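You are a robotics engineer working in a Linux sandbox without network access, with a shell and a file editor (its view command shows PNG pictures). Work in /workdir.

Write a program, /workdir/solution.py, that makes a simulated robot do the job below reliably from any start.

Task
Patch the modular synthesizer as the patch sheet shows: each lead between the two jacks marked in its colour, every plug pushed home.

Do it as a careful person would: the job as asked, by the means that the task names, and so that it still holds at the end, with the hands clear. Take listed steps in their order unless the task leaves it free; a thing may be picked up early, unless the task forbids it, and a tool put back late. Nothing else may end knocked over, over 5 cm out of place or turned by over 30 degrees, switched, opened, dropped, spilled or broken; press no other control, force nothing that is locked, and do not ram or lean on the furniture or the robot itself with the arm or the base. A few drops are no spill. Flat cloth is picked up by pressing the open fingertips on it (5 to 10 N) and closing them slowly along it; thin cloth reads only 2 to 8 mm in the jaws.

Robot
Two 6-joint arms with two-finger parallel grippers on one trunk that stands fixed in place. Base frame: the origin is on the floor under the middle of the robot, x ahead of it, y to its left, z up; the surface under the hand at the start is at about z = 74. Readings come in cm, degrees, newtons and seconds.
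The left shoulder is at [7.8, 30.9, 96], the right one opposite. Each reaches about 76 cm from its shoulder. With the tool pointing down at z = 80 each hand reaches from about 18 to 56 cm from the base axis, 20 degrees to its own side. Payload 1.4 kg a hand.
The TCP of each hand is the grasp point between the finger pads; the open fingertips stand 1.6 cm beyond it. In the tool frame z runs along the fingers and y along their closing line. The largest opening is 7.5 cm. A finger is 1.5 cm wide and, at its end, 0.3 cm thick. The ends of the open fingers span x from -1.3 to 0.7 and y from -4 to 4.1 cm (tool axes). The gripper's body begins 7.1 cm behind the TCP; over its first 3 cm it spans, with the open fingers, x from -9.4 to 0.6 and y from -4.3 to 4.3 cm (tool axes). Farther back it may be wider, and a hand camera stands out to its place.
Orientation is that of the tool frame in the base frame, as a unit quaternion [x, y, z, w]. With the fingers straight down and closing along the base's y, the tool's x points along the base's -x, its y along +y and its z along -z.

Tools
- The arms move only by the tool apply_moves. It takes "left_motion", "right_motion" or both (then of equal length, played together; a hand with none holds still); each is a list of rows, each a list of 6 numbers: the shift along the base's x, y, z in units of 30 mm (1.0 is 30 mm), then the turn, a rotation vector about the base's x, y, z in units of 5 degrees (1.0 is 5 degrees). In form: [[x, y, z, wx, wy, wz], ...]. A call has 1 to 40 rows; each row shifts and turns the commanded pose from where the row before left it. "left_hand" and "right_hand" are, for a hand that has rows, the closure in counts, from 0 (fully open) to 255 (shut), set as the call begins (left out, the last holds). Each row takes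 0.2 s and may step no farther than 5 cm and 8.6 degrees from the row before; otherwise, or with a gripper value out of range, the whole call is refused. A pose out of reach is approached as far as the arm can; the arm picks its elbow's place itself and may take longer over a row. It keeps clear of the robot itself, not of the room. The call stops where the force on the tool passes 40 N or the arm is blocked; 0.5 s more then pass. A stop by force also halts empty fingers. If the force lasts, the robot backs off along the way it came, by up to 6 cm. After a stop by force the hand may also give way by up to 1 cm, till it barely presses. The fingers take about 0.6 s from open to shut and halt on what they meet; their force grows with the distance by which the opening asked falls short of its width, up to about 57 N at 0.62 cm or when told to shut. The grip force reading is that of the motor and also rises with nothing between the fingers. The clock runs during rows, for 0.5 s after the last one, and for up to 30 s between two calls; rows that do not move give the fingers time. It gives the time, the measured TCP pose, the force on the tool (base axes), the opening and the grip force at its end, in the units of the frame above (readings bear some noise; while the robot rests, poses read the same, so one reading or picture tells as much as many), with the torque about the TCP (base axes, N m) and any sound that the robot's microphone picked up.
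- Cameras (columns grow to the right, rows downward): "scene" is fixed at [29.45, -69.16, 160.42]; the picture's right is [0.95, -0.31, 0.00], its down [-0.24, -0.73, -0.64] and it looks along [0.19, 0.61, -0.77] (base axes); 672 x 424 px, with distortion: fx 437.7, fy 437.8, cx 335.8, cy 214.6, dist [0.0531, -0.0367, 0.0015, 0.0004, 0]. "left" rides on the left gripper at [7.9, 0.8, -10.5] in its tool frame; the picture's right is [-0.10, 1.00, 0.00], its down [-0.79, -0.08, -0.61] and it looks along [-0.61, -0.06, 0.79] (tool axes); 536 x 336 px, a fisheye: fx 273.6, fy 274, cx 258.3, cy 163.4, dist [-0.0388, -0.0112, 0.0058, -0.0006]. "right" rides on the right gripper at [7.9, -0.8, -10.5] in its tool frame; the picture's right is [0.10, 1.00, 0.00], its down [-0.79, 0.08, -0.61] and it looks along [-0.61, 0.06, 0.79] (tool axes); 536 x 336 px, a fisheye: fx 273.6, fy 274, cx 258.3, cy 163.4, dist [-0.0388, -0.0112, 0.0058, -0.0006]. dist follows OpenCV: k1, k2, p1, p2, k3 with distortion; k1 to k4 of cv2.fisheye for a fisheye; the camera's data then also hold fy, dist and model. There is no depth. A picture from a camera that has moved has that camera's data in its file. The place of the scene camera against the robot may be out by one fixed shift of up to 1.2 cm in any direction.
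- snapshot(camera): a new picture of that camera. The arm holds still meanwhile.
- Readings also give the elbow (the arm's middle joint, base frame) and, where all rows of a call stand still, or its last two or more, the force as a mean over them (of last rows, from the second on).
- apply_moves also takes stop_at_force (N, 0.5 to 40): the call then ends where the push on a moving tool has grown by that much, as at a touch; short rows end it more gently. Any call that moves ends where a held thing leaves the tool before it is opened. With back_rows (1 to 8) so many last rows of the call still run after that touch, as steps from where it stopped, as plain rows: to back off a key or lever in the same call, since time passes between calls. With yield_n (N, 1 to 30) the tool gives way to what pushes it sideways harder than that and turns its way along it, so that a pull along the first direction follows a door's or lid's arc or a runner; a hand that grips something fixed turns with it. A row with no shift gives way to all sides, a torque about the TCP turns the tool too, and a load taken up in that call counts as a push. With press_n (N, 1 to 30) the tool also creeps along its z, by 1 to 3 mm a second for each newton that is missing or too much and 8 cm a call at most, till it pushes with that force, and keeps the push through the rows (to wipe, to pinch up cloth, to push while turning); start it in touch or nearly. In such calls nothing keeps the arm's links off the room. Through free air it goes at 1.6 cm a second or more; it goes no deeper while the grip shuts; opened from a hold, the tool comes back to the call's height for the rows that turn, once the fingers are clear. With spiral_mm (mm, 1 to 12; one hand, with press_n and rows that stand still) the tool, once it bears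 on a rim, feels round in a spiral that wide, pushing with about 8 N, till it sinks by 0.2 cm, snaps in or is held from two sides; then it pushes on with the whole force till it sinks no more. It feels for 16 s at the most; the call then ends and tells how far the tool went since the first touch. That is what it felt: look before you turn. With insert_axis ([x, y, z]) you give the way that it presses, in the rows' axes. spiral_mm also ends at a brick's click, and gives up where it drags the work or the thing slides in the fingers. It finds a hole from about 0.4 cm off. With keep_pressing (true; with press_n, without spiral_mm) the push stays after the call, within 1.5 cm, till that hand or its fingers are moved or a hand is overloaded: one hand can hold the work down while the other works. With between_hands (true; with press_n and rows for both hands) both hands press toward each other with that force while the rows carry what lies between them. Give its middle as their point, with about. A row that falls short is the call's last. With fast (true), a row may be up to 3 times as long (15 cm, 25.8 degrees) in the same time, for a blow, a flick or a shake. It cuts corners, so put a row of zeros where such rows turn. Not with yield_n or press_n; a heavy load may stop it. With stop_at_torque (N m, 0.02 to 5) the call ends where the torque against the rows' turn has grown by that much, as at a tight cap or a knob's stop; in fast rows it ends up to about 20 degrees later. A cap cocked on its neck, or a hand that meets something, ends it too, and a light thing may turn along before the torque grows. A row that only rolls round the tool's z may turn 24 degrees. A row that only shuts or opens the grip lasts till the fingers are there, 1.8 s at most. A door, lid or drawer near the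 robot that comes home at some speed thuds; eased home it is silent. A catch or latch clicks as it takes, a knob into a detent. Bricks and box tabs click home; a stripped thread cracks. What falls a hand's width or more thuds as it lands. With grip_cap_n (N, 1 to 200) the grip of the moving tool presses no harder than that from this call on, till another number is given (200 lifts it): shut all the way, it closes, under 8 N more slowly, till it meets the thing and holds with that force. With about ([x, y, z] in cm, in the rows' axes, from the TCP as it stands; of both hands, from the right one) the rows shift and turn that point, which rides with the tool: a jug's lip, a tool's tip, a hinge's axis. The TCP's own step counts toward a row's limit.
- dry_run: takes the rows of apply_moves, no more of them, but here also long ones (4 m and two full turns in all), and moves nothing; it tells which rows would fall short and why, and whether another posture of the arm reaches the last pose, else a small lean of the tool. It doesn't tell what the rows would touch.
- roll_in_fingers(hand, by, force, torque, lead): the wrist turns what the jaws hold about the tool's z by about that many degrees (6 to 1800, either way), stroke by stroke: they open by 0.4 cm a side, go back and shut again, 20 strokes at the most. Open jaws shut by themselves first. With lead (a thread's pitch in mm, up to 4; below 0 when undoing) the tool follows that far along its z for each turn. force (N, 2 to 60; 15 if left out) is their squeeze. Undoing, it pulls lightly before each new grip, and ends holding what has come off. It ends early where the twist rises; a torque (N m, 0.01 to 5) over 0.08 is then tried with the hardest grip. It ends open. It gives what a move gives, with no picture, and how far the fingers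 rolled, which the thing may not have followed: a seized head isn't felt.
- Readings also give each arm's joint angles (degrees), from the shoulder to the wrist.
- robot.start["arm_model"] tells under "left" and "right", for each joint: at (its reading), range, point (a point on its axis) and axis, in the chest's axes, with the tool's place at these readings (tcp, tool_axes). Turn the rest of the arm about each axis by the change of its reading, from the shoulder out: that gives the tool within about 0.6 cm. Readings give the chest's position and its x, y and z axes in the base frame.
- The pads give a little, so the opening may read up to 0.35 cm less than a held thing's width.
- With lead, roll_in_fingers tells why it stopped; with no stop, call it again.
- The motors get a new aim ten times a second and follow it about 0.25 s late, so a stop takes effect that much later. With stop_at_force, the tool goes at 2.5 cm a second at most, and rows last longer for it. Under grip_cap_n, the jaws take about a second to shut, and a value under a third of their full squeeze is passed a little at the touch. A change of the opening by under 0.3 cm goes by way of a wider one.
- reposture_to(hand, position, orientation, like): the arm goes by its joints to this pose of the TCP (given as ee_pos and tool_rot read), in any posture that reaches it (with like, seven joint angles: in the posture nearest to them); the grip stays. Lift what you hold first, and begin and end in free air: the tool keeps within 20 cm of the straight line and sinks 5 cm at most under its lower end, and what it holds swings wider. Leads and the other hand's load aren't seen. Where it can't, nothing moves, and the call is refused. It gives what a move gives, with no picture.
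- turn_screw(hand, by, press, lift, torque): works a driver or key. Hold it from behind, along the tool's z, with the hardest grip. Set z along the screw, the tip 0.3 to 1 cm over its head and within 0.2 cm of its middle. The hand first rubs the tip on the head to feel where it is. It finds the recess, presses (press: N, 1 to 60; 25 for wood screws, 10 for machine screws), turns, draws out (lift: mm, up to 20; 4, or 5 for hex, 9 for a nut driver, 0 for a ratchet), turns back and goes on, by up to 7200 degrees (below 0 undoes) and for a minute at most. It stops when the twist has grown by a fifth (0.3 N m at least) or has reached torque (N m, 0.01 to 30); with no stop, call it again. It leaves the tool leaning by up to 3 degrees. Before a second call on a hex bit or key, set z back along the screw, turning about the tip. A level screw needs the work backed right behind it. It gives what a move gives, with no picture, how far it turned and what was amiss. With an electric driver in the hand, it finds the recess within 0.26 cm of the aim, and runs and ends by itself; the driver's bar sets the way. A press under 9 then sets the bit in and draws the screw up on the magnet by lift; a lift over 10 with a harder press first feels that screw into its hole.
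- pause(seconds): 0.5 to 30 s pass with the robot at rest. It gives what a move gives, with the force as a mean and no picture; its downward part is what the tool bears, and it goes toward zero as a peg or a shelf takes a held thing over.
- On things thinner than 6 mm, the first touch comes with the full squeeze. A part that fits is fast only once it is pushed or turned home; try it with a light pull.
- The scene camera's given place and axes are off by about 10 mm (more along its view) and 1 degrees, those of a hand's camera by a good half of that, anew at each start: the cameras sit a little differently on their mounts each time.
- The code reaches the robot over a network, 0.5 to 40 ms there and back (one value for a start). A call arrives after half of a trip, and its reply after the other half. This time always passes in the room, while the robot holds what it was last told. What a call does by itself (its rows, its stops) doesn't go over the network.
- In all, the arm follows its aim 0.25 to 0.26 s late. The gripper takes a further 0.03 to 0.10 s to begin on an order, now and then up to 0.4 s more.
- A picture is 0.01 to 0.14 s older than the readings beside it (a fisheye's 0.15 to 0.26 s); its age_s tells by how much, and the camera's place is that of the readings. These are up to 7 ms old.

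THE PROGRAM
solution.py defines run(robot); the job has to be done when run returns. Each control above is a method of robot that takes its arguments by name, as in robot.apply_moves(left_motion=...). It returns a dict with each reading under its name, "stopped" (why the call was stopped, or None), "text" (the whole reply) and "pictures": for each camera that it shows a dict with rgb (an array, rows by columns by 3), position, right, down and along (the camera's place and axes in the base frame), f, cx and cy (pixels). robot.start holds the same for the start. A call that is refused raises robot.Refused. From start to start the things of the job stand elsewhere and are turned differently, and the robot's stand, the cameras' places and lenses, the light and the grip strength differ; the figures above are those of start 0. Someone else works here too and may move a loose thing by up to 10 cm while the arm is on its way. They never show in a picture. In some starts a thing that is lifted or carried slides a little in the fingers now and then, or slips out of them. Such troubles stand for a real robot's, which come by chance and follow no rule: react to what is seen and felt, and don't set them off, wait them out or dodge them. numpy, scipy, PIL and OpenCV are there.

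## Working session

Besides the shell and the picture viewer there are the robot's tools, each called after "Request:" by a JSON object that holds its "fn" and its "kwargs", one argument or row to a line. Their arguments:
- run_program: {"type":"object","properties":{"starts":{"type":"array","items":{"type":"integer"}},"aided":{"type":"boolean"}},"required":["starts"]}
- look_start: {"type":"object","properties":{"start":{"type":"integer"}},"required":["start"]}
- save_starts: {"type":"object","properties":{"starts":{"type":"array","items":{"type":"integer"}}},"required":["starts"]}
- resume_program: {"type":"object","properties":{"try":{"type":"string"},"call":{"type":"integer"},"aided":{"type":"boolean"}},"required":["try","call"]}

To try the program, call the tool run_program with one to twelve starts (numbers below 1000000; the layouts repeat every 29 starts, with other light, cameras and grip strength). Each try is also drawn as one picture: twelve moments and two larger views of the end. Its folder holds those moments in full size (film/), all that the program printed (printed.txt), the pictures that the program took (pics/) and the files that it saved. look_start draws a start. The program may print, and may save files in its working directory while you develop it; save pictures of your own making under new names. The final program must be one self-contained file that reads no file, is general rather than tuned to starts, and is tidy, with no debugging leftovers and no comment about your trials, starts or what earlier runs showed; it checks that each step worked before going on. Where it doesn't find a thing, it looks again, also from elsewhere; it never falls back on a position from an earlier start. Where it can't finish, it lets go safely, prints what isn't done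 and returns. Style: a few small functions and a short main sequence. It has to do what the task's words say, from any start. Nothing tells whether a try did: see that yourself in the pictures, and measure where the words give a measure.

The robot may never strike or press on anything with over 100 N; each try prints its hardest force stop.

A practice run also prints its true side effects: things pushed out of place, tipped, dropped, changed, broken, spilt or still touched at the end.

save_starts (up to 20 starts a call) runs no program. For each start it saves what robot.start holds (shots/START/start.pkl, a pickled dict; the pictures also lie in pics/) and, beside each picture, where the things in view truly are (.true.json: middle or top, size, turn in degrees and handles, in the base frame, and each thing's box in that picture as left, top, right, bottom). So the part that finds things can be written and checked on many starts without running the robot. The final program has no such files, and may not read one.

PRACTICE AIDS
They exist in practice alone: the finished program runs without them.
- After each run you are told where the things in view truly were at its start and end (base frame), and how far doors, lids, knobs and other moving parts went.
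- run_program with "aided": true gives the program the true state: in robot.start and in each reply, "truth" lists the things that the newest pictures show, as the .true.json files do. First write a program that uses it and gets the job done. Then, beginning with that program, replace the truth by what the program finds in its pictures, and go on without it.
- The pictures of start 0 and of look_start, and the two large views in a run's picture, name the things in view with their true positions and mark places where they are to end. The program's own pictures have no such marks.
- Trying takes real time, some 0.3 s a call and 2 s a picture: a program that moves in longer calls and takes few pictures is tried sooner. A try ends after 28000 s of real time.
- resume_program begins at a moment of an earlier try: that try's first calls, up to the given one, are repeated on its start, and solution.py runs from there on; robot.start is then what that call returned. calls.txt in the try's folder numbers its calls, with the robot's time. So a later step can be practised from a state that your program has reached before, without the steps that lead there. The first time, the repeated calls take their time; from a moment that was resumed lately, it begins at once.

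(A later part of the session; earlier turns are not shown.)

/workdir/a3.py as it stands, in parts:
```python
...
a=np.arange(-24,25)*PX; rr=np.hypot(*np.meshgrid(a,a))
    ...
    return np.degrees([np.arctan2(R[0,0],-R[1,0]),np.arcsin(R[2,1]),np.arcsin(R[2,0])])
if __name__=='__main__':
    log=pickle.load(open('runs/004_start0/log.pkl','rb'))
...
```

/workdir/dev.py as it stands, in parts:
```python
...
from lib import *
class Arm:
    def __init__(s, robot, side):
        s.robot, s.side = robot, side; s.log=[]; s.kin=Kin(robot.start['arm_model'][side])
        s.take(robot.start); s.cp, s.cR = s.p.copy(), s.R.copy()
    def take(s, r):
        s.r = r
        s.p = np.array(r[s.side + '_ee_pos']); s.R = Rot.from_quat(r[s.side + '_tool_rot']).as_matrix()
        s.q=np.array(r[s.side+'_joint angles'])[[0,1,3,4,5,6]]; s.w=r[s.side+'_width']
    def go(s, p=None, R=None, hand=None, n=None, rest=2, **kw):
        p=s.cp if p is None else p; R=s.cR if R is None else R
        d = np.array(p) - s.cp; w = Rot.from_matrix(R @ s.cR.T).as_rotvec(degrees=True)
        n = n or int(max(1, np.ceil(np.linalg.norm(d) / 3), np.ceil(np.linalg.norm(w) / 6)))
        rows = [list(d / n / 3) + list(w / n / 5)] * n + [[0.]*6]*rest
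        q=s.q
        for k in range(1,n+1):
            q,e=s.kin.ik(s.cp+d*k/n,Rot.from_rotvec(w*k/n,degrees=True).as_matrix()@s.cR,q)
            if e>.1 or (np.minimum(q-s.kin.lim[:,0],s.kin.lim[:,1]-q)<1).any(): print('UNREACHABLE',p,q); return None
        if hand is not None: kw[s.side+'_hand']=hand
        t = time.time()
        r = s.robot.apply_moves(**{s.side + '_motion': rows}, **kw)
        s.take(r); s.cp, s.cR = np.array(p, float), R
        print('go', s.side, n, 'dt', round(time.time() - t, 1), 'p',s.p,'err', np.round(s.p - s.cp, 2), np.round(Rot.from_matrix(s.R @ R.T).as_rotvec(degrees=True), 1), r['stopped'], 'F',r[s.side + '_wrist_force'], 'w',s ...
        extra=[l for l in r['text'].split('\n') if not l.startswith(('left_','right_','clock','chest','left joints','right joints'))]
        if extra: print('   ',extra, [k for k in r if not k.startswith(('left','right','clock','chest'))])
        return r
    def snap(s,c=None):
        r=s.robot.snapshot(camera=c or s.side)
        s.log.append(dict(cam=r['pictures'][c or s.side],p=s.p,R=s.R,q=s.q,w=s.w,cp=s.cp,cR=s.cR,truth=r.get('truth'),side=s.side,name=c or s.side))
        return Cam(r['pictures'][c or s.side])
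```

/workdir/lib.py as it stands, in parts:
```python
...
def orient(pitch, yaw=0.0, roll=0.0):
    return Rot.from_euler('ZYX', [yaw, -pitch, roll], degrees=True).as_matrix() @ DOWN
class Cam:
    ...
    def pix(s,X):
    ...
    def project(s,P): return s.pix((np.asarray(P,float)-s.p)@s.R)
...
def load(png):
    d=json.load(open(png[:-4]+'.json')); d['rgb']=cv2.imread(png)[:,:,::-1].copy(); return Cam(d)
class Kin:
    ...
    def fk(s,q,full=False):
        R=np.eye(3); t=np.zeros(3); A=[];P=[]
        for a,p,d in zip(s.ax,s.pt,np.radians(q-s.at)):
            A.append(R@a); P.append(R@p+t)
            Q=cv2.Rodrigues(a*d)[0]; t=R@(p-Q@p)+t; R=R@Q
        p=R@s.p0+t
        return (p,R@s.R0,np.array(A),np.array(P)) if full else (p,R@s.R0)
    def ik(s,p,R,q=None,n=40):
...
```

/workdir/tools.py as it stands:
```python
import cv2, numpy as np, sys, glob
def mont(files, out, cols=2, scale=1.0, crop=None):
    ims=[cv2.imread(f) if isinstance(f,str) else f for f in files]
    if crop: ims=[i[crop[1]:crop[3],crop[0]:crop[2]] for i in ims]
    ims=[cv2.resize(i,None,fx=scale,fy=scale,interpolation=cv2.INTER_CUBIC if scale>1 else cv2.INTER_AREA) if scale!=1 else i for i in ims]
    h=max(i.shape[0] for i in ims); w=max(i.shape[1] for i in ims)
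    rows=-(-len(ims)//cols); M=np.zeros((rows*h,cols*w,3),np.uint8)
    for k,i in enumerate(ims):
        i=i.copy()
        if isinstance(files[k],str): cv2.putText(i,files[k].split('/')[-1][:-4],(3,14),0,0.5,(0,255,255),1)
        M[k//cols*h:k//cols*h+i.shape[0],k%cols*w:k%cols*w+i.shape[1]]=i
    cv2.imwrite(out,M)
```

```bash
cd /workdir; cat > a5.py <<'EOF'
from lib import *
import sys
np.set_printoptions(precision=2,suppress=True,linewidth=160,sign=' ',floatmode='fixed')
log=pickle.load(open(sys.argv[1]+'/log.pkl','rb'))
s=pickle.load(open('shots/0/start.pkl','rb')); K=Kin(s['arm_model']['left'])
c0=Cam(s['pictures']['left']); Rt=Rot.from_quat(s['left_tool_rot']).as_matrix()
Rc=np.mean([l['R'].T@Cam(l['cam']).R for l in log],0); u,_,vt=np.linalg.svd(Rc); Rc=u@vt
print(np.round(Rc,4).tolist(), np.mean([l['R'].T@(Cam(l['cam']).p-l['p']) for l in log],0).tolist())
pq=None
for l in log:
    qc,_=K.ik(l['cp'],l['cR'],l['q']); qr,_=K.ik(l['p'],Cam(l['cam']).R@Rc.T,l['q'])
    if pq is not None: print('moved',qr-pq,' lag(cmd-read)',qc-qr)
    pq=qr
EOF
python3 a5.py runs/006_start0
```

```text
[[-0.0975, -0.7874, -0.6087], [0.9952, -0.0768, -0.06], [0.0005, -0.6116, 0.7912]] [7.992983940404811, 0.7237811933596513, -10.467369953733144]
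moved [ -8.89 -10.40  17.35  -6.24  -0.15  -7.77]  lag(cmd-read) [ 0.04 -0.95  1.18 -1.03 -0.47 -0.59]
moved [ 7.17 12.28 -7.67  2.65 -4.77  6.33]  lag(cmd-read) [ 0.11  1.64 -1.74  0.64 -0.82  0.72]
moved [ 2.70 -9.54  1.37 -9.19 14.52  0.97]  lag(cmd-read) [ 0.38 -1.47  0.94 -0.92  0.78 -0.05]
moved [-10.11  -0.45  -0.09   7.71 -14.53 -37.30]  lag(cmd-read) [-0.14  1.38 -1.39  0.75 -0.73 -0.64]
moved [ 5.51  3.04 -4.97  6.30  6.59 54.18]  lag(cmd-read) [ 0.19  1.26 -1.06  0.56  0.91  0.62]
moved [ -3.12  16.88  -4.24  -0.13 -11.16 -21.92]  lag(cmd-read) [-0.11  1.34 -1.70  0.93 -0.58 -0.71]
moved [-0.03  0.02 -0.07  0.03 -0.05 -0.07]  lag(cmd-read) [-0.08  1.32 -1.62  0.90 -0.53 -0.64]
moved [-0.17  0.02 -0.05 -0.00  0.01 -0.20]  lag(cmd-read) [-0.12  0.94 -0.94  0.63 -0.52 -0.65]
moved [-0.10 -0.06  0.08 -0.03 -0.01 -0.11]  lag(cmd-read) [-0.23  0.69 -0.47  0.44 -0.48 -0.75]
moved [-0.44  0.01  0.58  0.01  0.01 -0.46]  lag(cmd-read) [-0.22  0.07  0.03 -0.00 -0.43 -0.71]
moved [ 0.08  0.00  0.02 -0.01  0.00 -0.02]  lag(cmd-read) [-0.08  0.37 -0.53  0.22 -0.46 -0.48]
moved [ 0.19  0.04 -0.11  0.10  0.00  0.05]  lag(cmd-read) [-0.06  0.63 -0.96  0.34 -0.49 -0.32]
moved [ 0.07  0.05 -0.43 -0.06 -0.01 -0.00]  lag(cmd-read) [ 0.29  1.25 -1.72  0.89 -0.53  0.10]
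moved [ 0.01  0.02 -1.00  0.41  0.03 -0.00]  lag(cmd-read) [ 0.14  1.76 -1.66  0.91 -0.54 -0.04]
moved [-0.02  0.39 -0.67  0.28 -0.03 -0.03]  lag(cmd-read) [ 0.03  1.90 -1.96  1.06 -0.49 -0.14]
moved [-0.14  1.23 -2.17  0.97  0.02 -0.02]  lag(cmd-read) [-0.10  1.77 -1.78  1.00 -0.48 -0.38]
moved [ 0.07  0.02 -0.06  0.05 -0.00  0.01]  lag(cmd-read) [-0.04  1.16 -0.66  0.45 -0.49 -0.25]
moved [ 0.08 -0.06  0.04 -0.04  0.01  0.05]  lag(cmd-read) [ 0.02  0.69  0.24  0.08 -0.51 -0.17]
moved [ 0.03  0.07  1.99 -0.71 -0.03 -0.00]  lag(cmd-read) [ 0.26 -0.44  0.14 -0.06 -0.52  0.09]
moved [-0.00  0.00 -0.01  0.05 -0.00 -0.01]  lag(cmd-read) [ 0.26 -0.48 -0.22  0.30 -0.52  0.10]
moved [ 0.01 -0.02 -0.01  0.03 -0.00  0.00]  lag(cmd-read) [ 0.25 -0.50 -0.60  0.69 -0.51  0.10]
moved [-0.00 -0.06  0.06  0.69  0.02 -0.03]  lag(cmd-read) [ 0.26 -0.45 -1.55  0.90 -0.53  0.13]
moved [ 0.00  0.00 -0.03  0.00 -0.00 -0.00]  lag(cmd-read) [ 0.25 -0.44 -1.09  0.46 -0.53  0.14]
moved [ 0.02 -0.00  0.02 -0.05 -0.00  0.01]  lag(cmd-read) [ 0.23 -0.43 -0.67  0.06 -0.53  0.12]
moved [ 0.01 -0.01  0.06 -0.56 -0.01  0.03]  lag(cmd-read) [ 0.22 -0.34  0.04 -0.23 -0.51  0.09]
moved [ 0.21 -0.64  2.11 -2.16  0.13  0.04]  lag(cmd-read) [ 0.38 -1.82  1.12 -0.85  0.39  0.54]
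moved [ 0.42 -2.30  3.24 -2.97  0.77  0.34]  lag(cmd-read) [ 0.36 -1.54  0.89 -0.58  0.69  0.67]
moved [-0.05 -0.00 -1.35  1.77 -0.14  0.02]  lag(cmd-read) [ 0.02  0.47 -0.76  0.33 -0.22  0.18]
moved [-0.24  1.36 -3.30  2.79 -0.72 -0.05]  lag(cmd-read) [-0.12  1.20 -0.59  0.29 -0.55 -0.26]
```

```bash
cd /workdir
cat > a6.py <<'EOF'
from lib import *
from tools import mont
ims=[]
for i in range(12):
    s=pickle.load(open(f'shots/{i}/start.pkl','rb'))
    for side in ('left','right'):
        c=Cam(s['pictures'][side]); R=Rot.from_quat(s[side+'_tool_rot']).as_matrix(); p=np.array(s[side+'_ee_pos']); w=s[side+'_width']
        if i<4: print(i,side,w,(R.T@(c.p-p)).round(2),(R.T@c.R).round(3).tolist())
        im=cv2.resize(c.rgb[100:190,150:360,::-1],None,fx=2.2,fy=2.2,interpolation=cv2.INTER_CUBIC)
        for sg in(-1,1):
            for x,y,z in ((.7,0,1.6),(.7,.3,1.6),(.7,0,0),(.7,.6,0)):
                q=(c.project(R@[x,sg*(w/2+y),z]+p)-[150,100]+.5)*2.2
                cv2.circle(im,tuple(q.astype(int)),1,(0,0,255),-1)
        ims.append(im)
mont(ims[:18],'tmp/a.png',3)
EOF
python3 a6.py
```

```text
0 left 7.46 [  8.02   0.72 -10.47] [[-0.096, -0.787, -0.609], [0.995, -0.075, -0.06], [0.001, -0.612, 0.791]]
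0 right 7.51 [  7.92  -0.78 -10.46] [[0.097, -0.787, -0.609], [0.995, 0.077, 0.058], [0.001, -0.612, 0.791]]
1 left 7.49 [  7.82   0.82 -10.49] [[-0.096, -0.788, -0.608], [0.995, -0.076, -0.059], [0.001, -0.611, 0.792]]
1 right 7.51 [  7.96  -0.75 -10.46] [[0.098, -0.786, -0.61], [0.995, 0.079, 0.059], [0.002, -0.613, 0.79]]
2 left 7.5 [  8.01   0.87 -10.47] [[-0.097, -0.787, -0.609], [0.995, -0.076, -0.06], [0.001, -0.612, 0.791]]
2 right 7.49 [  7.94  -0.78 -10.5 ] [[0.097, -0.788, -0.608], [0.995, 0.078, 0.058], [0.002, -0.61, 0.792]]
3 left 7.48 [  7.85   0.79 -10.45] [[-0.098, -0.787, -0.609], [0.995, -0.077, -0.061], [0.001, -0.612, 0.791]]
3 right 7.49 [  7.99  -0.74 -10.44] [[0.097, -0.787, -0.609], [0.995, 0.078, 0.057], [0.003, -0.612, 0.791]]
```

View /workdir/tmp/a.png

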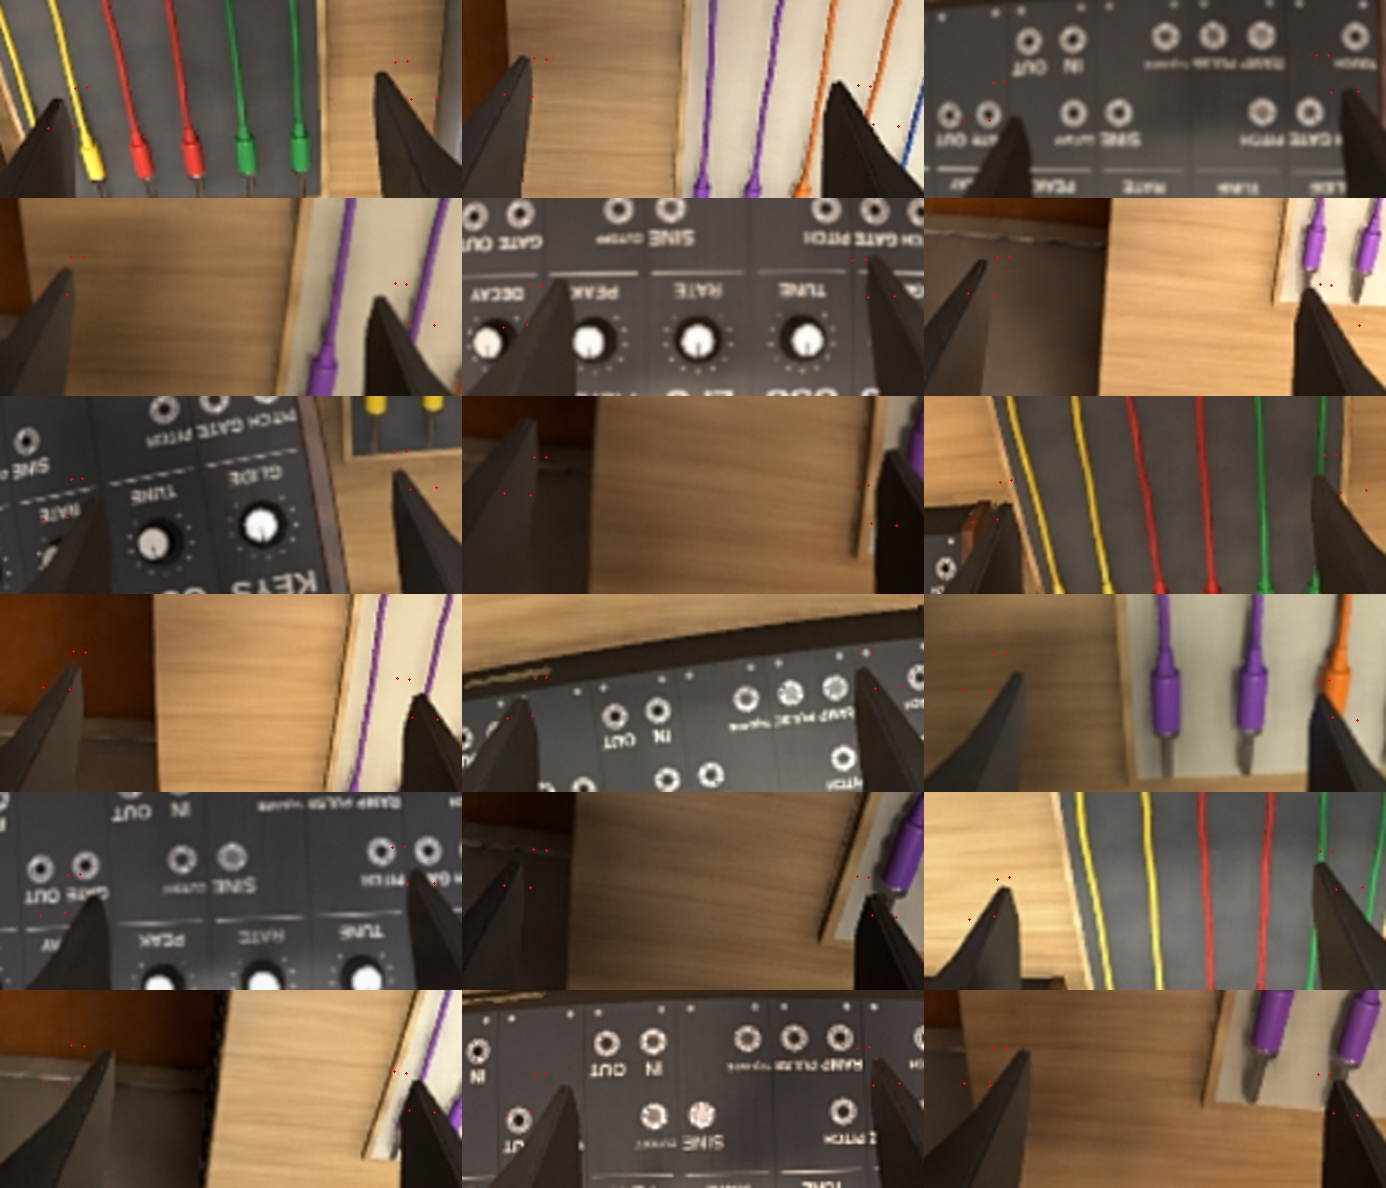

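```bash
cd /workdir; python3 - <<'EOF'
s=open('dev.py').read()
s=s.replace("cp=s.cp,cR=s.cR,","cp=s.cp,cR=s.cR,F=np.r_[s.r[s.side+'_wrist_force'],s.r[s.side+'_moment']],")
s=s.replace("        print('go',","        if s.verbose: print('go',").replace("class Arm:\n","class Arm:\n    verbose=True\n")
open('dev.py','w').write(s)
EOF
cat > solution.py <<'EOF'
import sys; sys.path.insert(0,'/workdir')
from dev import *
def run(robot):
    Arm.verbose=False
    L, R = Arm(robot, 'left'), Arm(robot, 'right')
    R.go([30, -38, 101], orient(8)); R.snap()
    L.go([30, 12, 103], orient(10)); L.snap()
    L.go([40, 12, 103], orient(32),hand=255); L.snap()
    L.go([33, 45, 99], orient(6),hand=0); L.snap()
    R.go([33, -16, 99], orient(6)); R.snap()
    pickle.dump(L.log+R.log, open('log.pkl', 'wb'))
EOF
```

```text
(no output)
```

Request:
{"fn": "run_program", "kwargs": {
  "starts": [0,1,2,3,10,13]
}}

```text
start 0: the program ran to its end; ended at 13 s after 10 calls; force stops 0; side effects: none; picture: runs/007_start0/film.png
truly, at the start (base frame, cm): red patch lead middle [36.5, 34.0, 75.2]; red plug middle [51.1, 36.1, 75.6], turned -90.0 degrees; red plug middle [51.1, 31.9, 75.6], turned -90.0 degrees; blue patch lead middle [34.8, -25.9, 75.2]; blue plug middle [49.3, -23.3, 75.6], turned -88.0 degrees; blue plug middle [49.5, -27.5, 75.6], turned -88.0 degrees; yellow patch lead middle [36.5, 25.6, 75.2]; yellow plug middle [51.1, 27.7, 75.6], turned -90.0 degrees; green patch lead middle [36.5, 42.4, 75.2]; green plug middle [51.1, 44.5, 75.6], turned -90.0 degrees; green plug middle [51.1, 40.3, 75.6], turned -90.0 degrees; purple patch lead middle [35.5, -42.7, 75.2]; purple plug middle [50.0, -40.0, 75.6], turned -88.0 degrees; purple plug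 middle [50.1, -44.2, 75.6], turned -88.0 degrees; orange patch lead middle [35.1, -34.3, 75.2]; orange plug middle [49.6, -31.7, 75.6], turned -88.0 degrees
truly, at the end (base frame, cm): red patch lead middle [36.5, 34.0, 75.2]; red plug middle [51.1, 36.1, 75.6], turned -90.0 degrees; red plug middle [51.1, 31.9, 75.6], turned -90.0 degrees; blue patch lead middle [34.8, -25.9, 75.2]; blue plug middle [49.3, -23.3, 75.6], turned -88.0 degrees; blue plug middle [49.5, -27.5, 75.6], turned -88.0 degrees; yellow patch lead middle [36.5, 25.6, 75.2]; yellow plug middle [51.1, 27.7, 75.6], turned -90.0 degrees; yellow plug middle [51.1, 23.5, 75.6], turned -90.0 degrees; green patch lead middle [36.5, 42.4, 75.2]; green plug middle [51.1, 44.5, 75.6], turned -90.0 degrees; green plug middle [51.1, 40.3, 75.6], turned -90.0 degrees; purple patch lead middle [35.5, -42.7, 75.2]; purple plug middle [50.0, -40.0, 75.6], turned -88.0 degrees; purple plug middle [50.1, -44.2, 75.6], turned -88.0 degrees; orange patch lead middle [35.1, -34.3, 75.2]

start 1: the program ran to its end; ended at 12 s after 10 calls; force stops 0; side effects: none; picture: runs/007_start1/film.png
truly, at the start (base frame, cm): red patch lead middle [36.9, 54.9, 75.2]; red plug middle [51.6, 56.1, 75.6], turned -93.0 degrees; red plug middle [51.3, 51.9, 75.6], turned -93.0 degrees; blue patch lead middle [38.4, -5.4, 75.2]; blue plug middle [53.0, -3.6, 75.6], turned -91.0 degrees; blue plug middle [52.9, -7.8, 75.6], turned -91.0 degrees; yellow patch lead middle [36.4, 46.5, 75.2]; yellow plug middle [51.1, 47.7, 75.6], turned -93.0 degrees; yellow plug middle [50.8, 43.6, 75.6], turned -93.0 degrees; green patch lead middle [37.3, 63.3, 75.2]; green plug middle [52.0, 64.5, 75.6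], turned -93.0 degrees; green plug middle [51.8, 60.3, 75.6], turned -93.0 degrees; purple patch lead middle [38.0, -22.2, 75.2]; purple plug middle [52.7, -20.4, 75.6], turned -91.0 degrees; purple plug middle [52.6, -24.6, 75.6], turned -91.0 degrees; orange patch lead middle [38.2, -13.8, 75.2]
truly, at the end (base frame, cm): red patch lead middle [36.9, 54.9, 75.2]; red plug middle [51.6, 56.1, 75.6], turned -93.0 degrees; red plug middle [51.3, 51.9, 75.6], turned -93.0 degrees; blue patch lead middle [38.4, -5.4, 75.2]; blue plug middle [53.0, -3.6, 75.6], turned -91.0 degrees; blue plug middle [52.9, -7.8, 75.6], turned -91.0 degrees; yellow patch lead middle [36.4, 46.5, 75.2]; yellow plug middle [51.1, 47.7, 75.6], turned -93.0 degrees; yellow plug middle [50.8, 43.6, 75.6], turned -93.0 degrees; green patch lead middle [37.3, 63.3, 75.2]; green plug middle [52.0, 64.5, 75.6], turned -93.0 degrees; green plug middle [51.8, 60.3, 75.6], turned -93.0 degrees; purple patch lead middle [38.0, -22.2, 75.2]; purple plug middle [52.7, -20.4, 75.6], turned -91.0 degrees; purple plug middle [52.6, -24.6, 75.6], turned -91.0 degrees; orange patch lead middle [38.2, -13.8, 75.2]

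start 2: the program ran to its end; ended at 11 s after 10 calls; force stops 0; side effects: none; picture: runs/007_start2/film.png
truly, at the start (base frame, cm): red patch lead middle [28.2, 48.4, 75.2]; red plug middle [42.7, 51.1, 75.6], turned -88.0 degrees; red plug middle [42.9, 46.9, 75.6], turned -88.0 degrees; blue patch lead middle [26.8, -12.9, 75.2]; blue plug middle [41.1, -9.3, 75.6], turned -84.0 degrees; blue plug middle [41.5, -13.5, 75.6], turned -84.0 degrees; yellow patch lead middle [28.5, 40.0, 75.2]; yellow plug middle [43.0, 42.7, 75.6], turned -88.0 degrees; yellow plug middle [43.2, 38.5, 75.6], turned -88.0 degrees; green patch lead middle [27.9, 56.8, 75.2]; green plug middle [42.4, 59.5, 75.6], turned -88.0 degrees; green plug middle [42.6, 55.3, 75.6], turned -88.0 degrees; purple patch lead middle [28.4, -29.6, 75.2]; purple plug middle [42.8, -26.1, 75.6], turned -84.0 degrees; purple plug middle [43.2, -30.2, 75.6], turned -84.0 degrees; orange patch lead middle [27.6, -21.3, 75.2]
truly, at the end (base frame, cm): red patch lead middle [28.2, 48.4, 75.2]; red plug middle [42.7, 51.1, 75.6], turned -88.0 degrees; red plug middle [42.9, 46.9, 75.6], turned -88.0 degrees; blue patch lead middle [26.8, -12.9, 75.2]; blue plug middle [41.1, -9.3, 75.6], turned -84.0 degrees; blue plug middle [41.5, -13.5, 75.6], turned -84.0 degrees; yellow patch lead middle [28.5, 40.0, 75.2]; yellow plug middle [43.0, 42.7, 75.6], turned -88.0 degrees; yellow plug middle [43.2, 38.5, 75.6], turned -88.0 degrees; green patch lead middle [27.9, 56.8, 75.2]; green plug middle [42.4, 59.5, 75.6], turned -88.0 degrees; green plug middle [42.6, 55.3, 75.6], turned -88.0 degrees; purple patch lead middle [28.4, -29.6, 75.2]; purple plug middle [42.8,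 -26.1, 75.6], turned -84.0 degrees; purple plug middle [43.2, -30.2, 75.6], turned -84.0 degrees; orange patch lead middle [27.6, -21.3, 75.2]

start 3: the program ran to its end; ended at 13 s after 10 calls; force stops 0; side effects: none; picture: runs/007_start3/film.png
truly, at the start (base frame, cm): red patch lead middle [26.5, 59.0, 75.2]; red plug middle [41.1, 61.1, 75.6], turned -90.0 degrees; red plug middle [41.1, 56.9, 75.6], turned -90.0 degrees; blue patch lead middle [27.9, -4.2, 75.2]; blue plug middle [41.9, 0.5, 75.6], turned -80.0 degrees; blue plug middle [42.6, -3.7, 75.6], turned -80.0 degrees; yellow patch lead middle [26.5, 50.6, 75.2]; yellow plug middle [41.1, 52.7, 75.6], turned -90.0 degrees; yellow plug middle [41.1, 48.5, 75.6], turned -90.0 degrees; green patch lead middle [26.5, 67.4, 75.2]; green plug middle [41.1, 69.5, 75.6], turned -90.0 degrees; green plug middle [41.1, 65.3, 75.6], turned -90.0 degrees; purple patch lead middle [30.9, -20.7, 75.2]; purple plug middle [44.9, -16.1, 75.6], turned -80.0 degrees; purple plug middle [45.6, -20.2, 75.6], turned -80.0 degrees; orange patch lead middle [29.4, -12.5, 75.2]
truly, at the end (base frame, cm): red patch lead middle [26.5, 59.0, 75.2]; red plug middle [41.1, 61.1, 75.6], turned -90.0 degrees; red plug middle [41.1, 56.9, 75.6], turned -90.0 degrees; blue patch lead middle [27.9, -4.2, 75.2]; blue plug middle [41.9, 0.5, 75.6], turned -80.0 degrees; blue plug middle [42.6, -3.7, 75.6], turned -80.0 degrees; yellow patch lead middle [26.5, 50.6, 75.2]; yellow plug middle [41.1, 52.7, 75.6], turned -90.0 degrees; yellow plug middle [41.1, 48.5, 75.6], turned -90.0 degrees; green patch lead middle [26.5, 67.4, 75.2]; green plug middle [41.1, 69.5, 75.6], turned -90.0 degrees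; green plug middle [41.1, 65.3, 75.6], turned -90.0 degrees; purple patch lead middle [30.9, -20.7, 75.2]; purple plug middle [44.9, -16.1, 75.6], turned -80.0 degrees; purple plug middle [45.6, -20.2, 75.6], turned -80.0 degrees; orange patch lead middle [29.4, -12.5, 75.2]

start 10: the program ran to its end; ended at 12 s after 10 calls; force stops 0; side effects: none; picture: runs/007_start10/film.png
truly, at the start (base frame, cm): red patch lead middle [40.2, 28.0, 75.2]; red plug middle [54.8, 30.4, 75.6], turned -89.0 degrees; red plug middle [54.9, 26.2, 75.6], turned -89.0 degrees; blue patch lead middle [43.3, -31.8, 75.2]; blue plug middle [57.8, -29.2, 75.6], turned -88.0 degrees; blue plug middle [58.0, -33.4, 75.6], turned -88.0 degrees; yellow patch lead middle [40.4, 19.6, 75.2]; yellow plug middle [54.9, 22.0, 75.6], turned -89.0 degrees; yellow plug middle [55.0, 17.8, 75.6], turned -89.0 degrees; green patch lead middle [40.0, 36.4, 75.2]; green plug middle [54.6, 38.8, 75.6], turned -89.0 degrees; green plug middle [54.7, 34.6, 75.6], turned -89.0 degrees; purple patch lead middle [44.0, -48.6, 75.2]; purple plug middle [58.5, -46.0, 75.6], turned -88.0 degrees; purple plug middle [58.6, -50.2, 75.6], turned -88.0 degrees; orange patch lead middle [43.6, -40.2, 75.2]
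truly, at the end (base frame, cm): red patch lead middle [40.2, 28.0, 75.2]; red plug middle [54.8, 30.4, 75.6], turned -89.0 degrees; red plug middle [54.9, 26.2, 75.6], turned -89.0 degrees; blue patch lead middle [43.3, -31.8, 75.2]; blue plug middle [57.8, -29.2, 75.6], turned -88.0 degrees; blue plug middle [58.0, -33.4, 75.6], turned -88.0 degrees; yellow patch lead middle [40.4, 19.6, 75.2]; yellow plug middle [54.9, 22.0, 75.6], turned -89.0 degrees; yellow plug middle [55.0, 17.8, 75.6], turned -89.0 degrees; green patch lead middle [40.0, 36.4, 75.2]; green plug middle [54.6, 38.8, 75.6], turned -89.0 degrees; green plug middle [54.7, 34.6, 75.6], turned -89.0 degrees; purple patch lead middle [44.0, -48.6, 75.2]; purple plug middle [58.5, -46.0, 75.6], turned -88.0 degrees; purple plug middle [58.6, -50.2, 75.6], turned -88.0 degrees; orange patch lead middle [43.6, -40.2, 75.2]

start 13: the program ran to its end; ended at 14 s after 10 calls; force stops 0; side effects: none; picture: runs/007_start13/film.png
truly, at the start (base frame, cm): red patch lead middle [32.3, 59.2, 75.2]; red plug middle [46.9, 61.1, 75.6], turned -91.0 degrees; red plug middle [46.8, 56.9, 75.6], turned -91.0 degrees; blue patch lead middle [31.2, -0.3, 75.2]; blue plug middle [45.9, 0.2, 75.6], turned -96.0 degrees; blue plug middle [45.4, -4.0, 75.6], turned -96.0 degrees; yellow patch lead middle [32.1, 50.8, 75.2]; yellow plug middle [46.8, 52.7, 75.6], turned -91.0 degrees; yellow plug middle [46.7, 48.5, 75.6], turned -91.0 degrees; green patch lead middle [32.4, 67.6, 75.2]; green plug middle [47.0, 69.5, 75.6], turned -91.0 degrees; green plug middle [46.9, 65.3, 75.6], turned -91.0 degrees; purple patch lead middle [29.4, -17.0, 75.2]; purple plug middle [44.1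, -16.5, 75.6], turned -96.0 degrees; purple plug middle [43.7, -20.7, 75.6], turned -96.0 degrees; orange patch lead middle [30.3, -8.7, 75.2]
truly, at the end (base frame, cm): red patch lead middle [32.3, 59.2, 75.2]; red plug middle [46.9, 61.1, 75.6], turned -91.0 degrees; red plug middle [46.8, 56.9, 75.6], turned -91.0 degrees; blue patch lead middle [31.2, -0.3, 75.2]; blue plug middle [45.9, 0.2, 75.6], turned -96.0 degrees; blue plug middle [45.4, -4.0, 75.6], turned -96.0 degrees; yellow patch lead middle [32.1, 50.8, 75.2]; yellow plug middle [46.8, 52.7, 75.6], turned -91.0 degrees; yellow plug middle [46.7, 48.5, 75.6], turned -91.0 degrees; green patch lead middle [32.4, 67.6, 75.2]; green plug middle [47.0, 69.5, 75.6], turned -91.0 degrees; green plug middle [46.9, 65.3, 75.6], turned -91.0 degrees; purple patch lead middle [29.4, -17.0, 75.2]; purple plug middle [44.1, -16.5, 75.6], turned -96.0 degrees; purple plug middle [43.7, -20.7, 75.6], turned -96.0 degrees; orange patch lead middle [30.3, -8.7, 75.2]
```

```bash
cd /workdir
python3 -c "
from tools import *
import pickle
ims=[]
for i in (1,2,3,10,13):
    log=pickle.load(open(f'runs/007_start{i}/log.pkl','rb')); print(len(log))
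    ims+=[l['cam']['rgb'][:,:,::-1] for l in (log[0],log[1],log[2],log[4])]
mont(ims,'tmp/a.png',4,.75)"
```

```text
5
5
5
5
5
```

View /workdir/tmp/a.png

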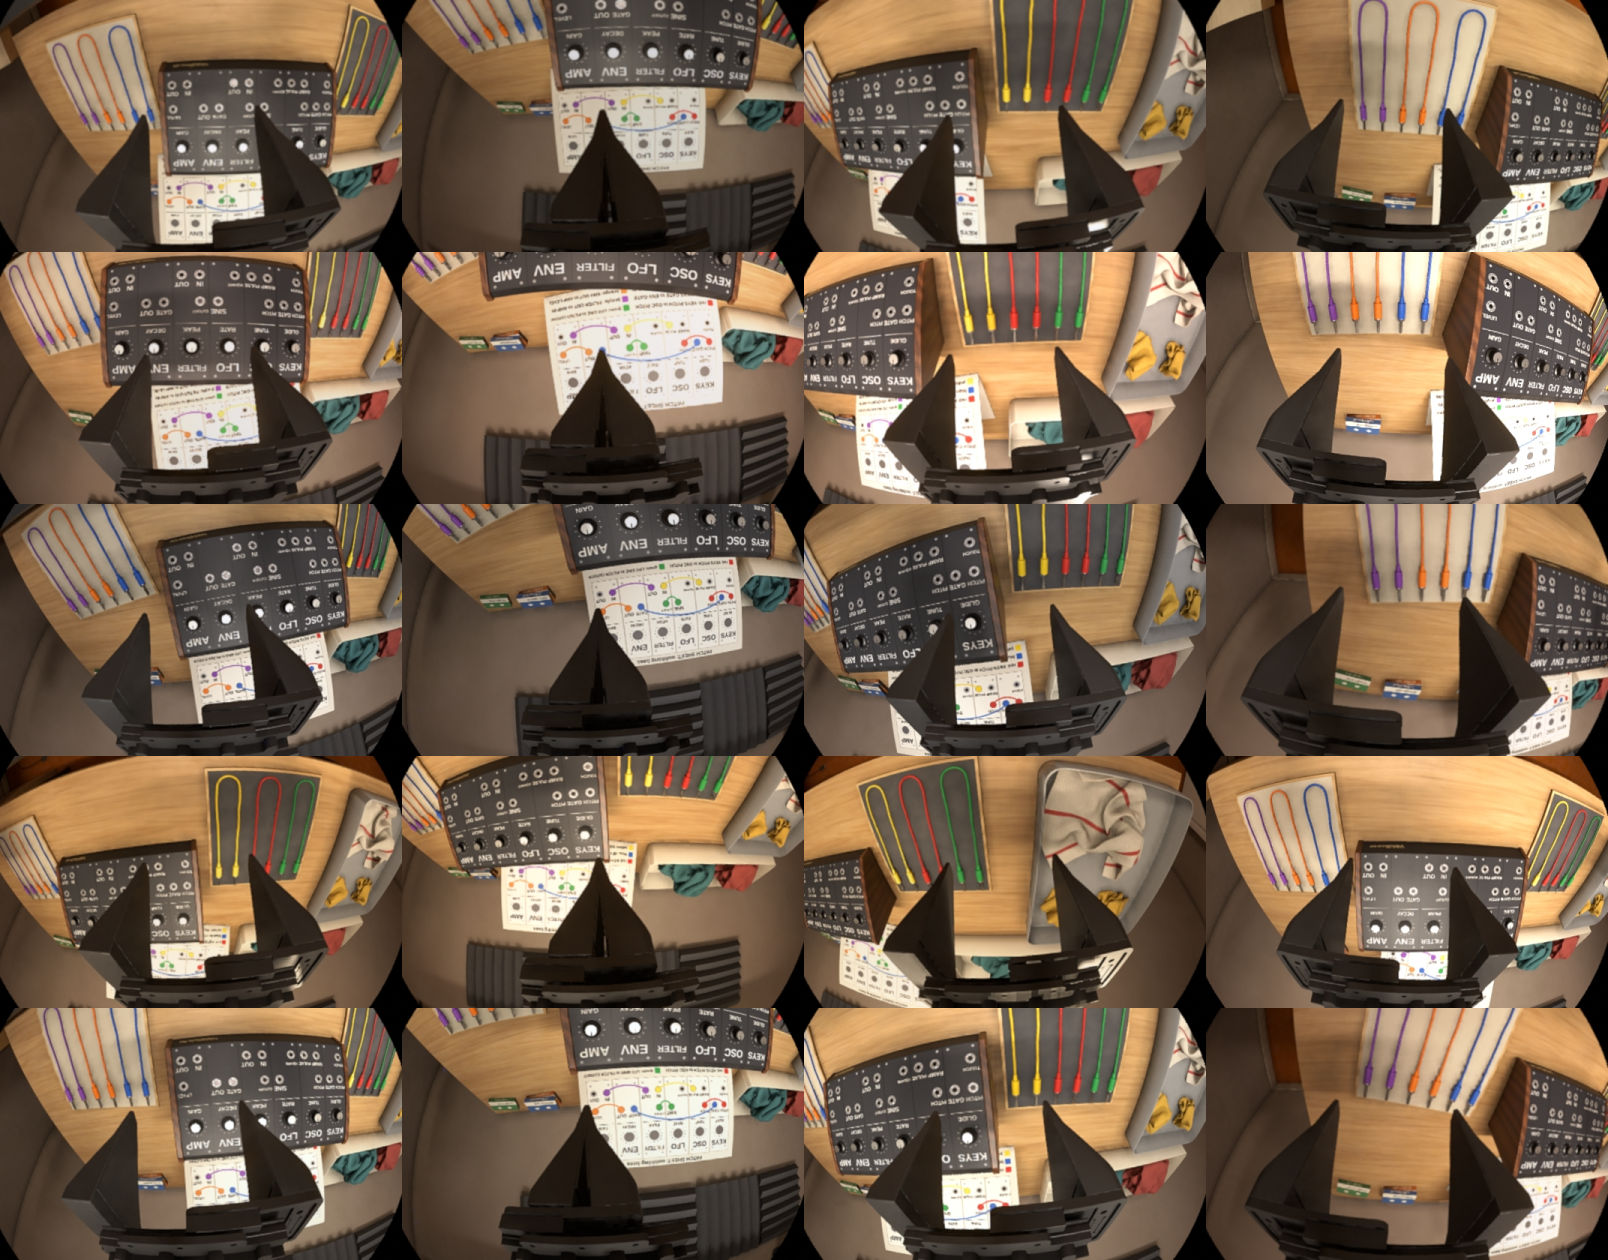

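```bash
cd /workdir; cat > a7.py <<'EOF'
from lib import *
from tools import mont
from scipy.optimize import least_squares
from scipy.ndimage import map_coordinates
np.set_printoptions(precision=2,suppress=True,linewidth=160)
def sample(im,uv): return map_coordinates(im,[uv[...,1],uv[...,0]],order=1,mode='nearest')
def edges(im,uv,n,reach):
    s=np.arange(-reach,reach+.01,.25); P=uv[:,None]+s[:,None]*n[:,None]
    g=sample(im,P-.75*n[:,None])-sample(im,P+.75*n[:,None])
    g=cv2.GaussianBlur(g,(0,1),2)
    k=np.clip(g.argmax(1),1,len(s)-2); i=np.arange(len(k)); a,b,c=g[i,k-1],g[i,k],g[i,k+1]
    d=s[k]+.25*np.clip(.5*(a-c)/np.minimum(a-2*b+c,-1e-6),-1,1)
    return uv+d[:,None]*n,np.where((b>=a)&(b>=c),b,0)
ZO=np.array([1.6,0,-2,-4.]); ZF=np.array([1.6,0,-2,-3.5])
S0=np.array([.3,.6,1.1,1.9,-.3,-1.8,-3.8,-5.6])
def outline(S,w=7.5):
    P=[];T=[]
    for sg in(-1,1):
        z=np.linspace(-3.5,1.3,16); A=np.c_[0*z+.7,sg*(w/2+np.interp(-z,-ZO,S[:4])),z]
        y=np.linspace(.75,.25,5)*S[0]; B=np.c_[0*y+.7,sg*(w/2+y),0*y+1.6]
        x=np.linspace(.45,0,4); C=np.c_[x,0*x+sg*w/2,0*x+1.6]
        z=np.linspace(1.3,-3,16); D=np.c_[np.interp(-z,-ZF,S[4:]),0*z+sg*w/2,z]
        for Q in(A,B,C,D): P.append(Q); T.append(np.gradient(Q,axis=0)*-sg)
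    return np.vstack(P),np.vstack(T)
def mount(side):
    sg=1 if side=='left' else -1
    R=np.array([[-.0975*sg,-.7874,-.6087],[.9952,-.0768*sg,-.06*sg],[0,-.6116,.7912]]); u,_,vt=np.linalg.svd(R)
    return u@vt,np.array([7.93,.78*sg,-10.47])
def proj(c,side,P,x):
    R,p=mount(side); R=Rot.from_rotvec(x[3:6]).as_matrix()@R
    return c.pix((P-p-x[:3])@R)
def normals(c,side,P,T,x):
    uv=proj(c,side,P,x); t=proj(c,side,P+.01*T,x)-uv; t/=np.linalg.norm(t,axis=1)[:,None]
    return uv,np.c_[t[:,1],-t[:,0]]
def calib(c,side,im,S):
    P,T=outline(S); uv,n=normals(c,side,P,T,np.zeros(6))
    b=cv2.GaussianBlur(im,(0,0),1); a=np.arange(-1.2,1.21,.15); G=np.stack(np.meshgrid(a,a,a),-1).reshape(-1,1,3)
    R,p=mount(side); U=c.pix((P-p-G)@R)
    sc=np.sqrt(np.maximum(sample(b,U-1.5*n)-sample(b,U+1.5*n),0)).sum(1)
    x=np.r_[G[sc.argmax(),0],0,0,0]
    for reach in(4,2.5,2):
        uv,n=normals(c,side,P,T,x); e,g=edges(im,uv,n,reach); w=np.clip(g/8,0,1)
        r=least_squares(lambda x:np.r_[w*((proj(c,side,P,x)-e)*n).sum(1),x[3:]/.01],x,loss='cauchy',f_scale=.5); x=r.x
    return x,e,n,w,r.fun[:-3]
if __name__=='__main__':
    D=[]
    for i in (0,1,2,3,10,13):
        log=pickle.load(open(f'runs/007_start{i}/log.pkl','rb'))
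        for side in('left','right'):
            ls=[l for l in log if l['side']==side and l['w']>7]
            im=-np.max([l['cam']['rgb'].astype(np.float32).mean(2) for l in ls],0)
            D.append((Cam(ls[0]['cam']),side,im))
    S=S0.copy()
    for it in range(3):
        F=[calib(c,side,im,S) for c,side,im in D]
        def f(y):
            P,_=outline(y[:8]); o=[]
            for k,((c,side,im),(x,e,n,w,_)) in enumerate(zip(D,F)):
                x=y[8+6*k:14+6*k]; o+=[w*((proj(c,side,P,x)-e)*n).sum(1),x[3:]/.01]
            return np.concatenate(o)
        r=least_squares(f,np.r_[S,np.concatenate([a[0] for a in F])],loss='cauchy',f_scale=.5); S=r.x[:8]; print(S,np.median(np.abs(r.fun)))
    ims=[]
    for (c,side,im),(x,e,n,w,res) in zip(D,F):
        print(side,x[:3],np.degrees(x[3:]),np.median(np.abs(res)).round(2),w.mean().round(2))
        v=cv2.cvtColor(cv2.resize(np.clip(-im*1.5,0,255).astype(np.uint8)[110:230,140:380],None,fx=3,fy=3,interpolation=cv2.INTER_CUBIC),cv2.COLOR_GRAY2BGR)
        for q in (proj(c,side,outline(S)[0],x)-[140,110]+.5)*3: cv2.circle(v,tuple(q.astype(int)),1,(0,0,255),-1)
        ims.append(v)
    mont(ims[:6],'tmp/a.png',2)
EOF
python3 a7.py
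```

```text
[ 0.28  0.53  1.1   1.97 -0.41 -1.78 -2.94 -6.31] 0.11040159135841227
[ 0.29  0.52  1.09  1.97 -0.41 -1.79 -3.02 -5.88] 0.15502689785479523
[ 0.29  0.52  1.09  1.97 -0.41 -1.8  -3.01 -5.9 ] 0.15749307932254358
left [0.17 0.59 0.24] [0.39 0.01 0.02] 0.2 0.93
right [ 0.21  0.41 -0.46] [-0.39  0.02 -0.13] 0.21 0.93
left [ 0.37 -0.53  0.79] [-0.51  0.09  0.  ] 0.14 0.91
right [ 0.48  0.37 -0.24] [ 0.18  0.15 -0.29] 0.14 0.93
left [ 0.17 -0.4  -0.4 ] [ 0.29  0.1  -0.35] 0.14 0.9
right [0.08 0.38 0.23] [-0.04 -0.31 -0.2 ] 0.13 0.92
left [ 0.79 -0.02 -0.59] [0.22 0.07 0.4 ] 0.17 0.94
right [-0.59 -1.33 -1.29] [-0.17  0.12 -2.08] 0.07 0.51
left [ 0.5  -0.21 -0.26] [-0.02 -0.39  0.1 ] 0.15 0.93
right [ 0.76 -0.27 -0.44] [ 0.4   0.21 -0.28] 0.16 0.93
left [-0.19  0.57 -0.09] [-0.19  0.07  0.44] 0.16 0.91
right [-0.78  0.34  0.87] [-0.07  0.14  0.14] 0.15 0.92
```

View /workdir/tmp/a.png

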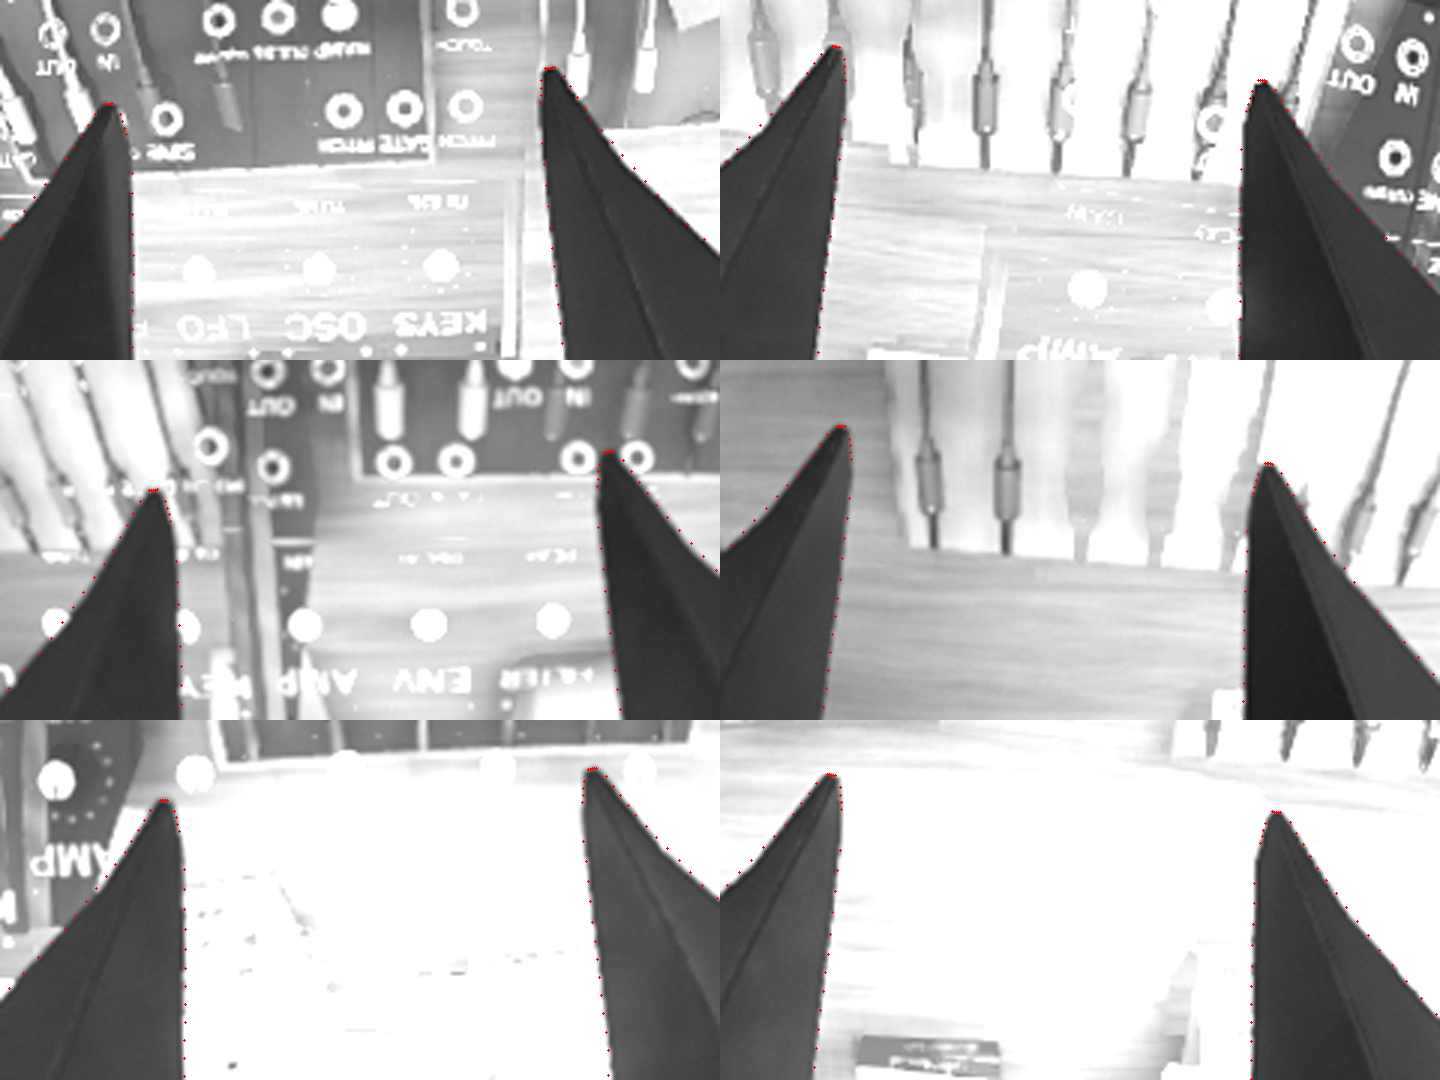

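```bash
cd /workdir; cat > a8.py <<'EOF'
from lib import *
np.set_printoptions(precision=2,suppress=True,linewidth=160,sign=' ',floatmode='fixed')
A=[];B=[]
for i in (0,1,2,3,10,13):
    log=pickle.load(open(f'runs/007_start{i}/log.pkl','rb')); s=pickle.load(open(f'shots/{i}/start.pkl','rb'))
    for l in log:
        K=Kin(s['arm_model'][l['side']])
        qc,_=K.ik(l['cp'],l['cR'],l['q']); qr,_=K.ik(l['p'],l['R'],l['q'])
        x,Q,Ax,P=K.fk(qr,True); J=np.r_[np.cross(Ax,x-P).T/100,Ax.T]
        tau=J.T@l['F']; A.append(qc-qr); B.append(tau)
        if i in(0,1): print(i,l['side'][0],qc-qr,tau)
A=np.array(A);B=np.array(B)
for j in range(6):
    k=np.polyfit(A[:,j],B[:,j],1); print(j,k,np.std(B[:,j]-np.polyval(k,A[:,j])), np.abs(A[:,j]).mean())
EOF
python3 a8.py
```

```text
0 l [ 0.34  0.87 -1.32 -0.02  0.99  0.83] [-0.14  0.76  2.43  1.72  0.12 -0.26]
0 l [-0.23  1.08  0.94 -1.09  0.81 -0.54] [ 0.43 -1.61 -1.35 -0.22 -0.18  0.09]
0 l [-0.16  1.02 -1.24  0.55 -0.52 -0.72] [ 0.33  1.14  2.66  1.52 -0.26  0.27]
0 r [ 0.14 -1.25  1.28 -1.07 -0.40  0.64] [-0.05 -0.49 -1.88 -1.17  0.17 -0.18]
0 r [ 0.53  0.98 -1.33  0.25  0.75  1.06] [ 0.18  0.47  2.18  1.62 -0.05 -0.20]
1 l [ 0.26  0.57 -0.95 -0.62  0.63  0.63] [-0.47  0.87  2.47  1.68  0.32 -0.30]
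1 l [-0.40  0.71  0.99 -1.17  0.83 -0.65] [ 0.25 -0.98 -0.93 -0.22 -0.13  0.08]
1 l [-0.48  0.85 -1.09  0.72 -0.60 -0.80] [ 0.24  0.69  2.31  1.50 -0.22  0.27]
1 r [-0.37 -0.28 -0.90  0.63 -0.48 -0.79] [ 0.39  0.70  0.95  0.09 -0.25  0.15]
1 r [ 0.43  0.77 -0.74  0.24  0.70  0.85] [-0.19  0.93  2.23  1.33  0.14 -0.18]
0 [-0.43  0.02] 0.18335449358445124 0.31388460306963684
1 [ 0.17  0.20] 0.8034579139210306 0.8286474264600928
2 [-1.58  0.43] 0.667265503531351 1.0355242219609404
3 [ 0.69  0.94] 0.8871072236100398 0.6671905057778614
4 [ 0.07 -0.01] 0.16667854679337596 0.6114406856532487
5 [-0.25 -0.02] 0.08555908846779357 0.6703210187823406
```

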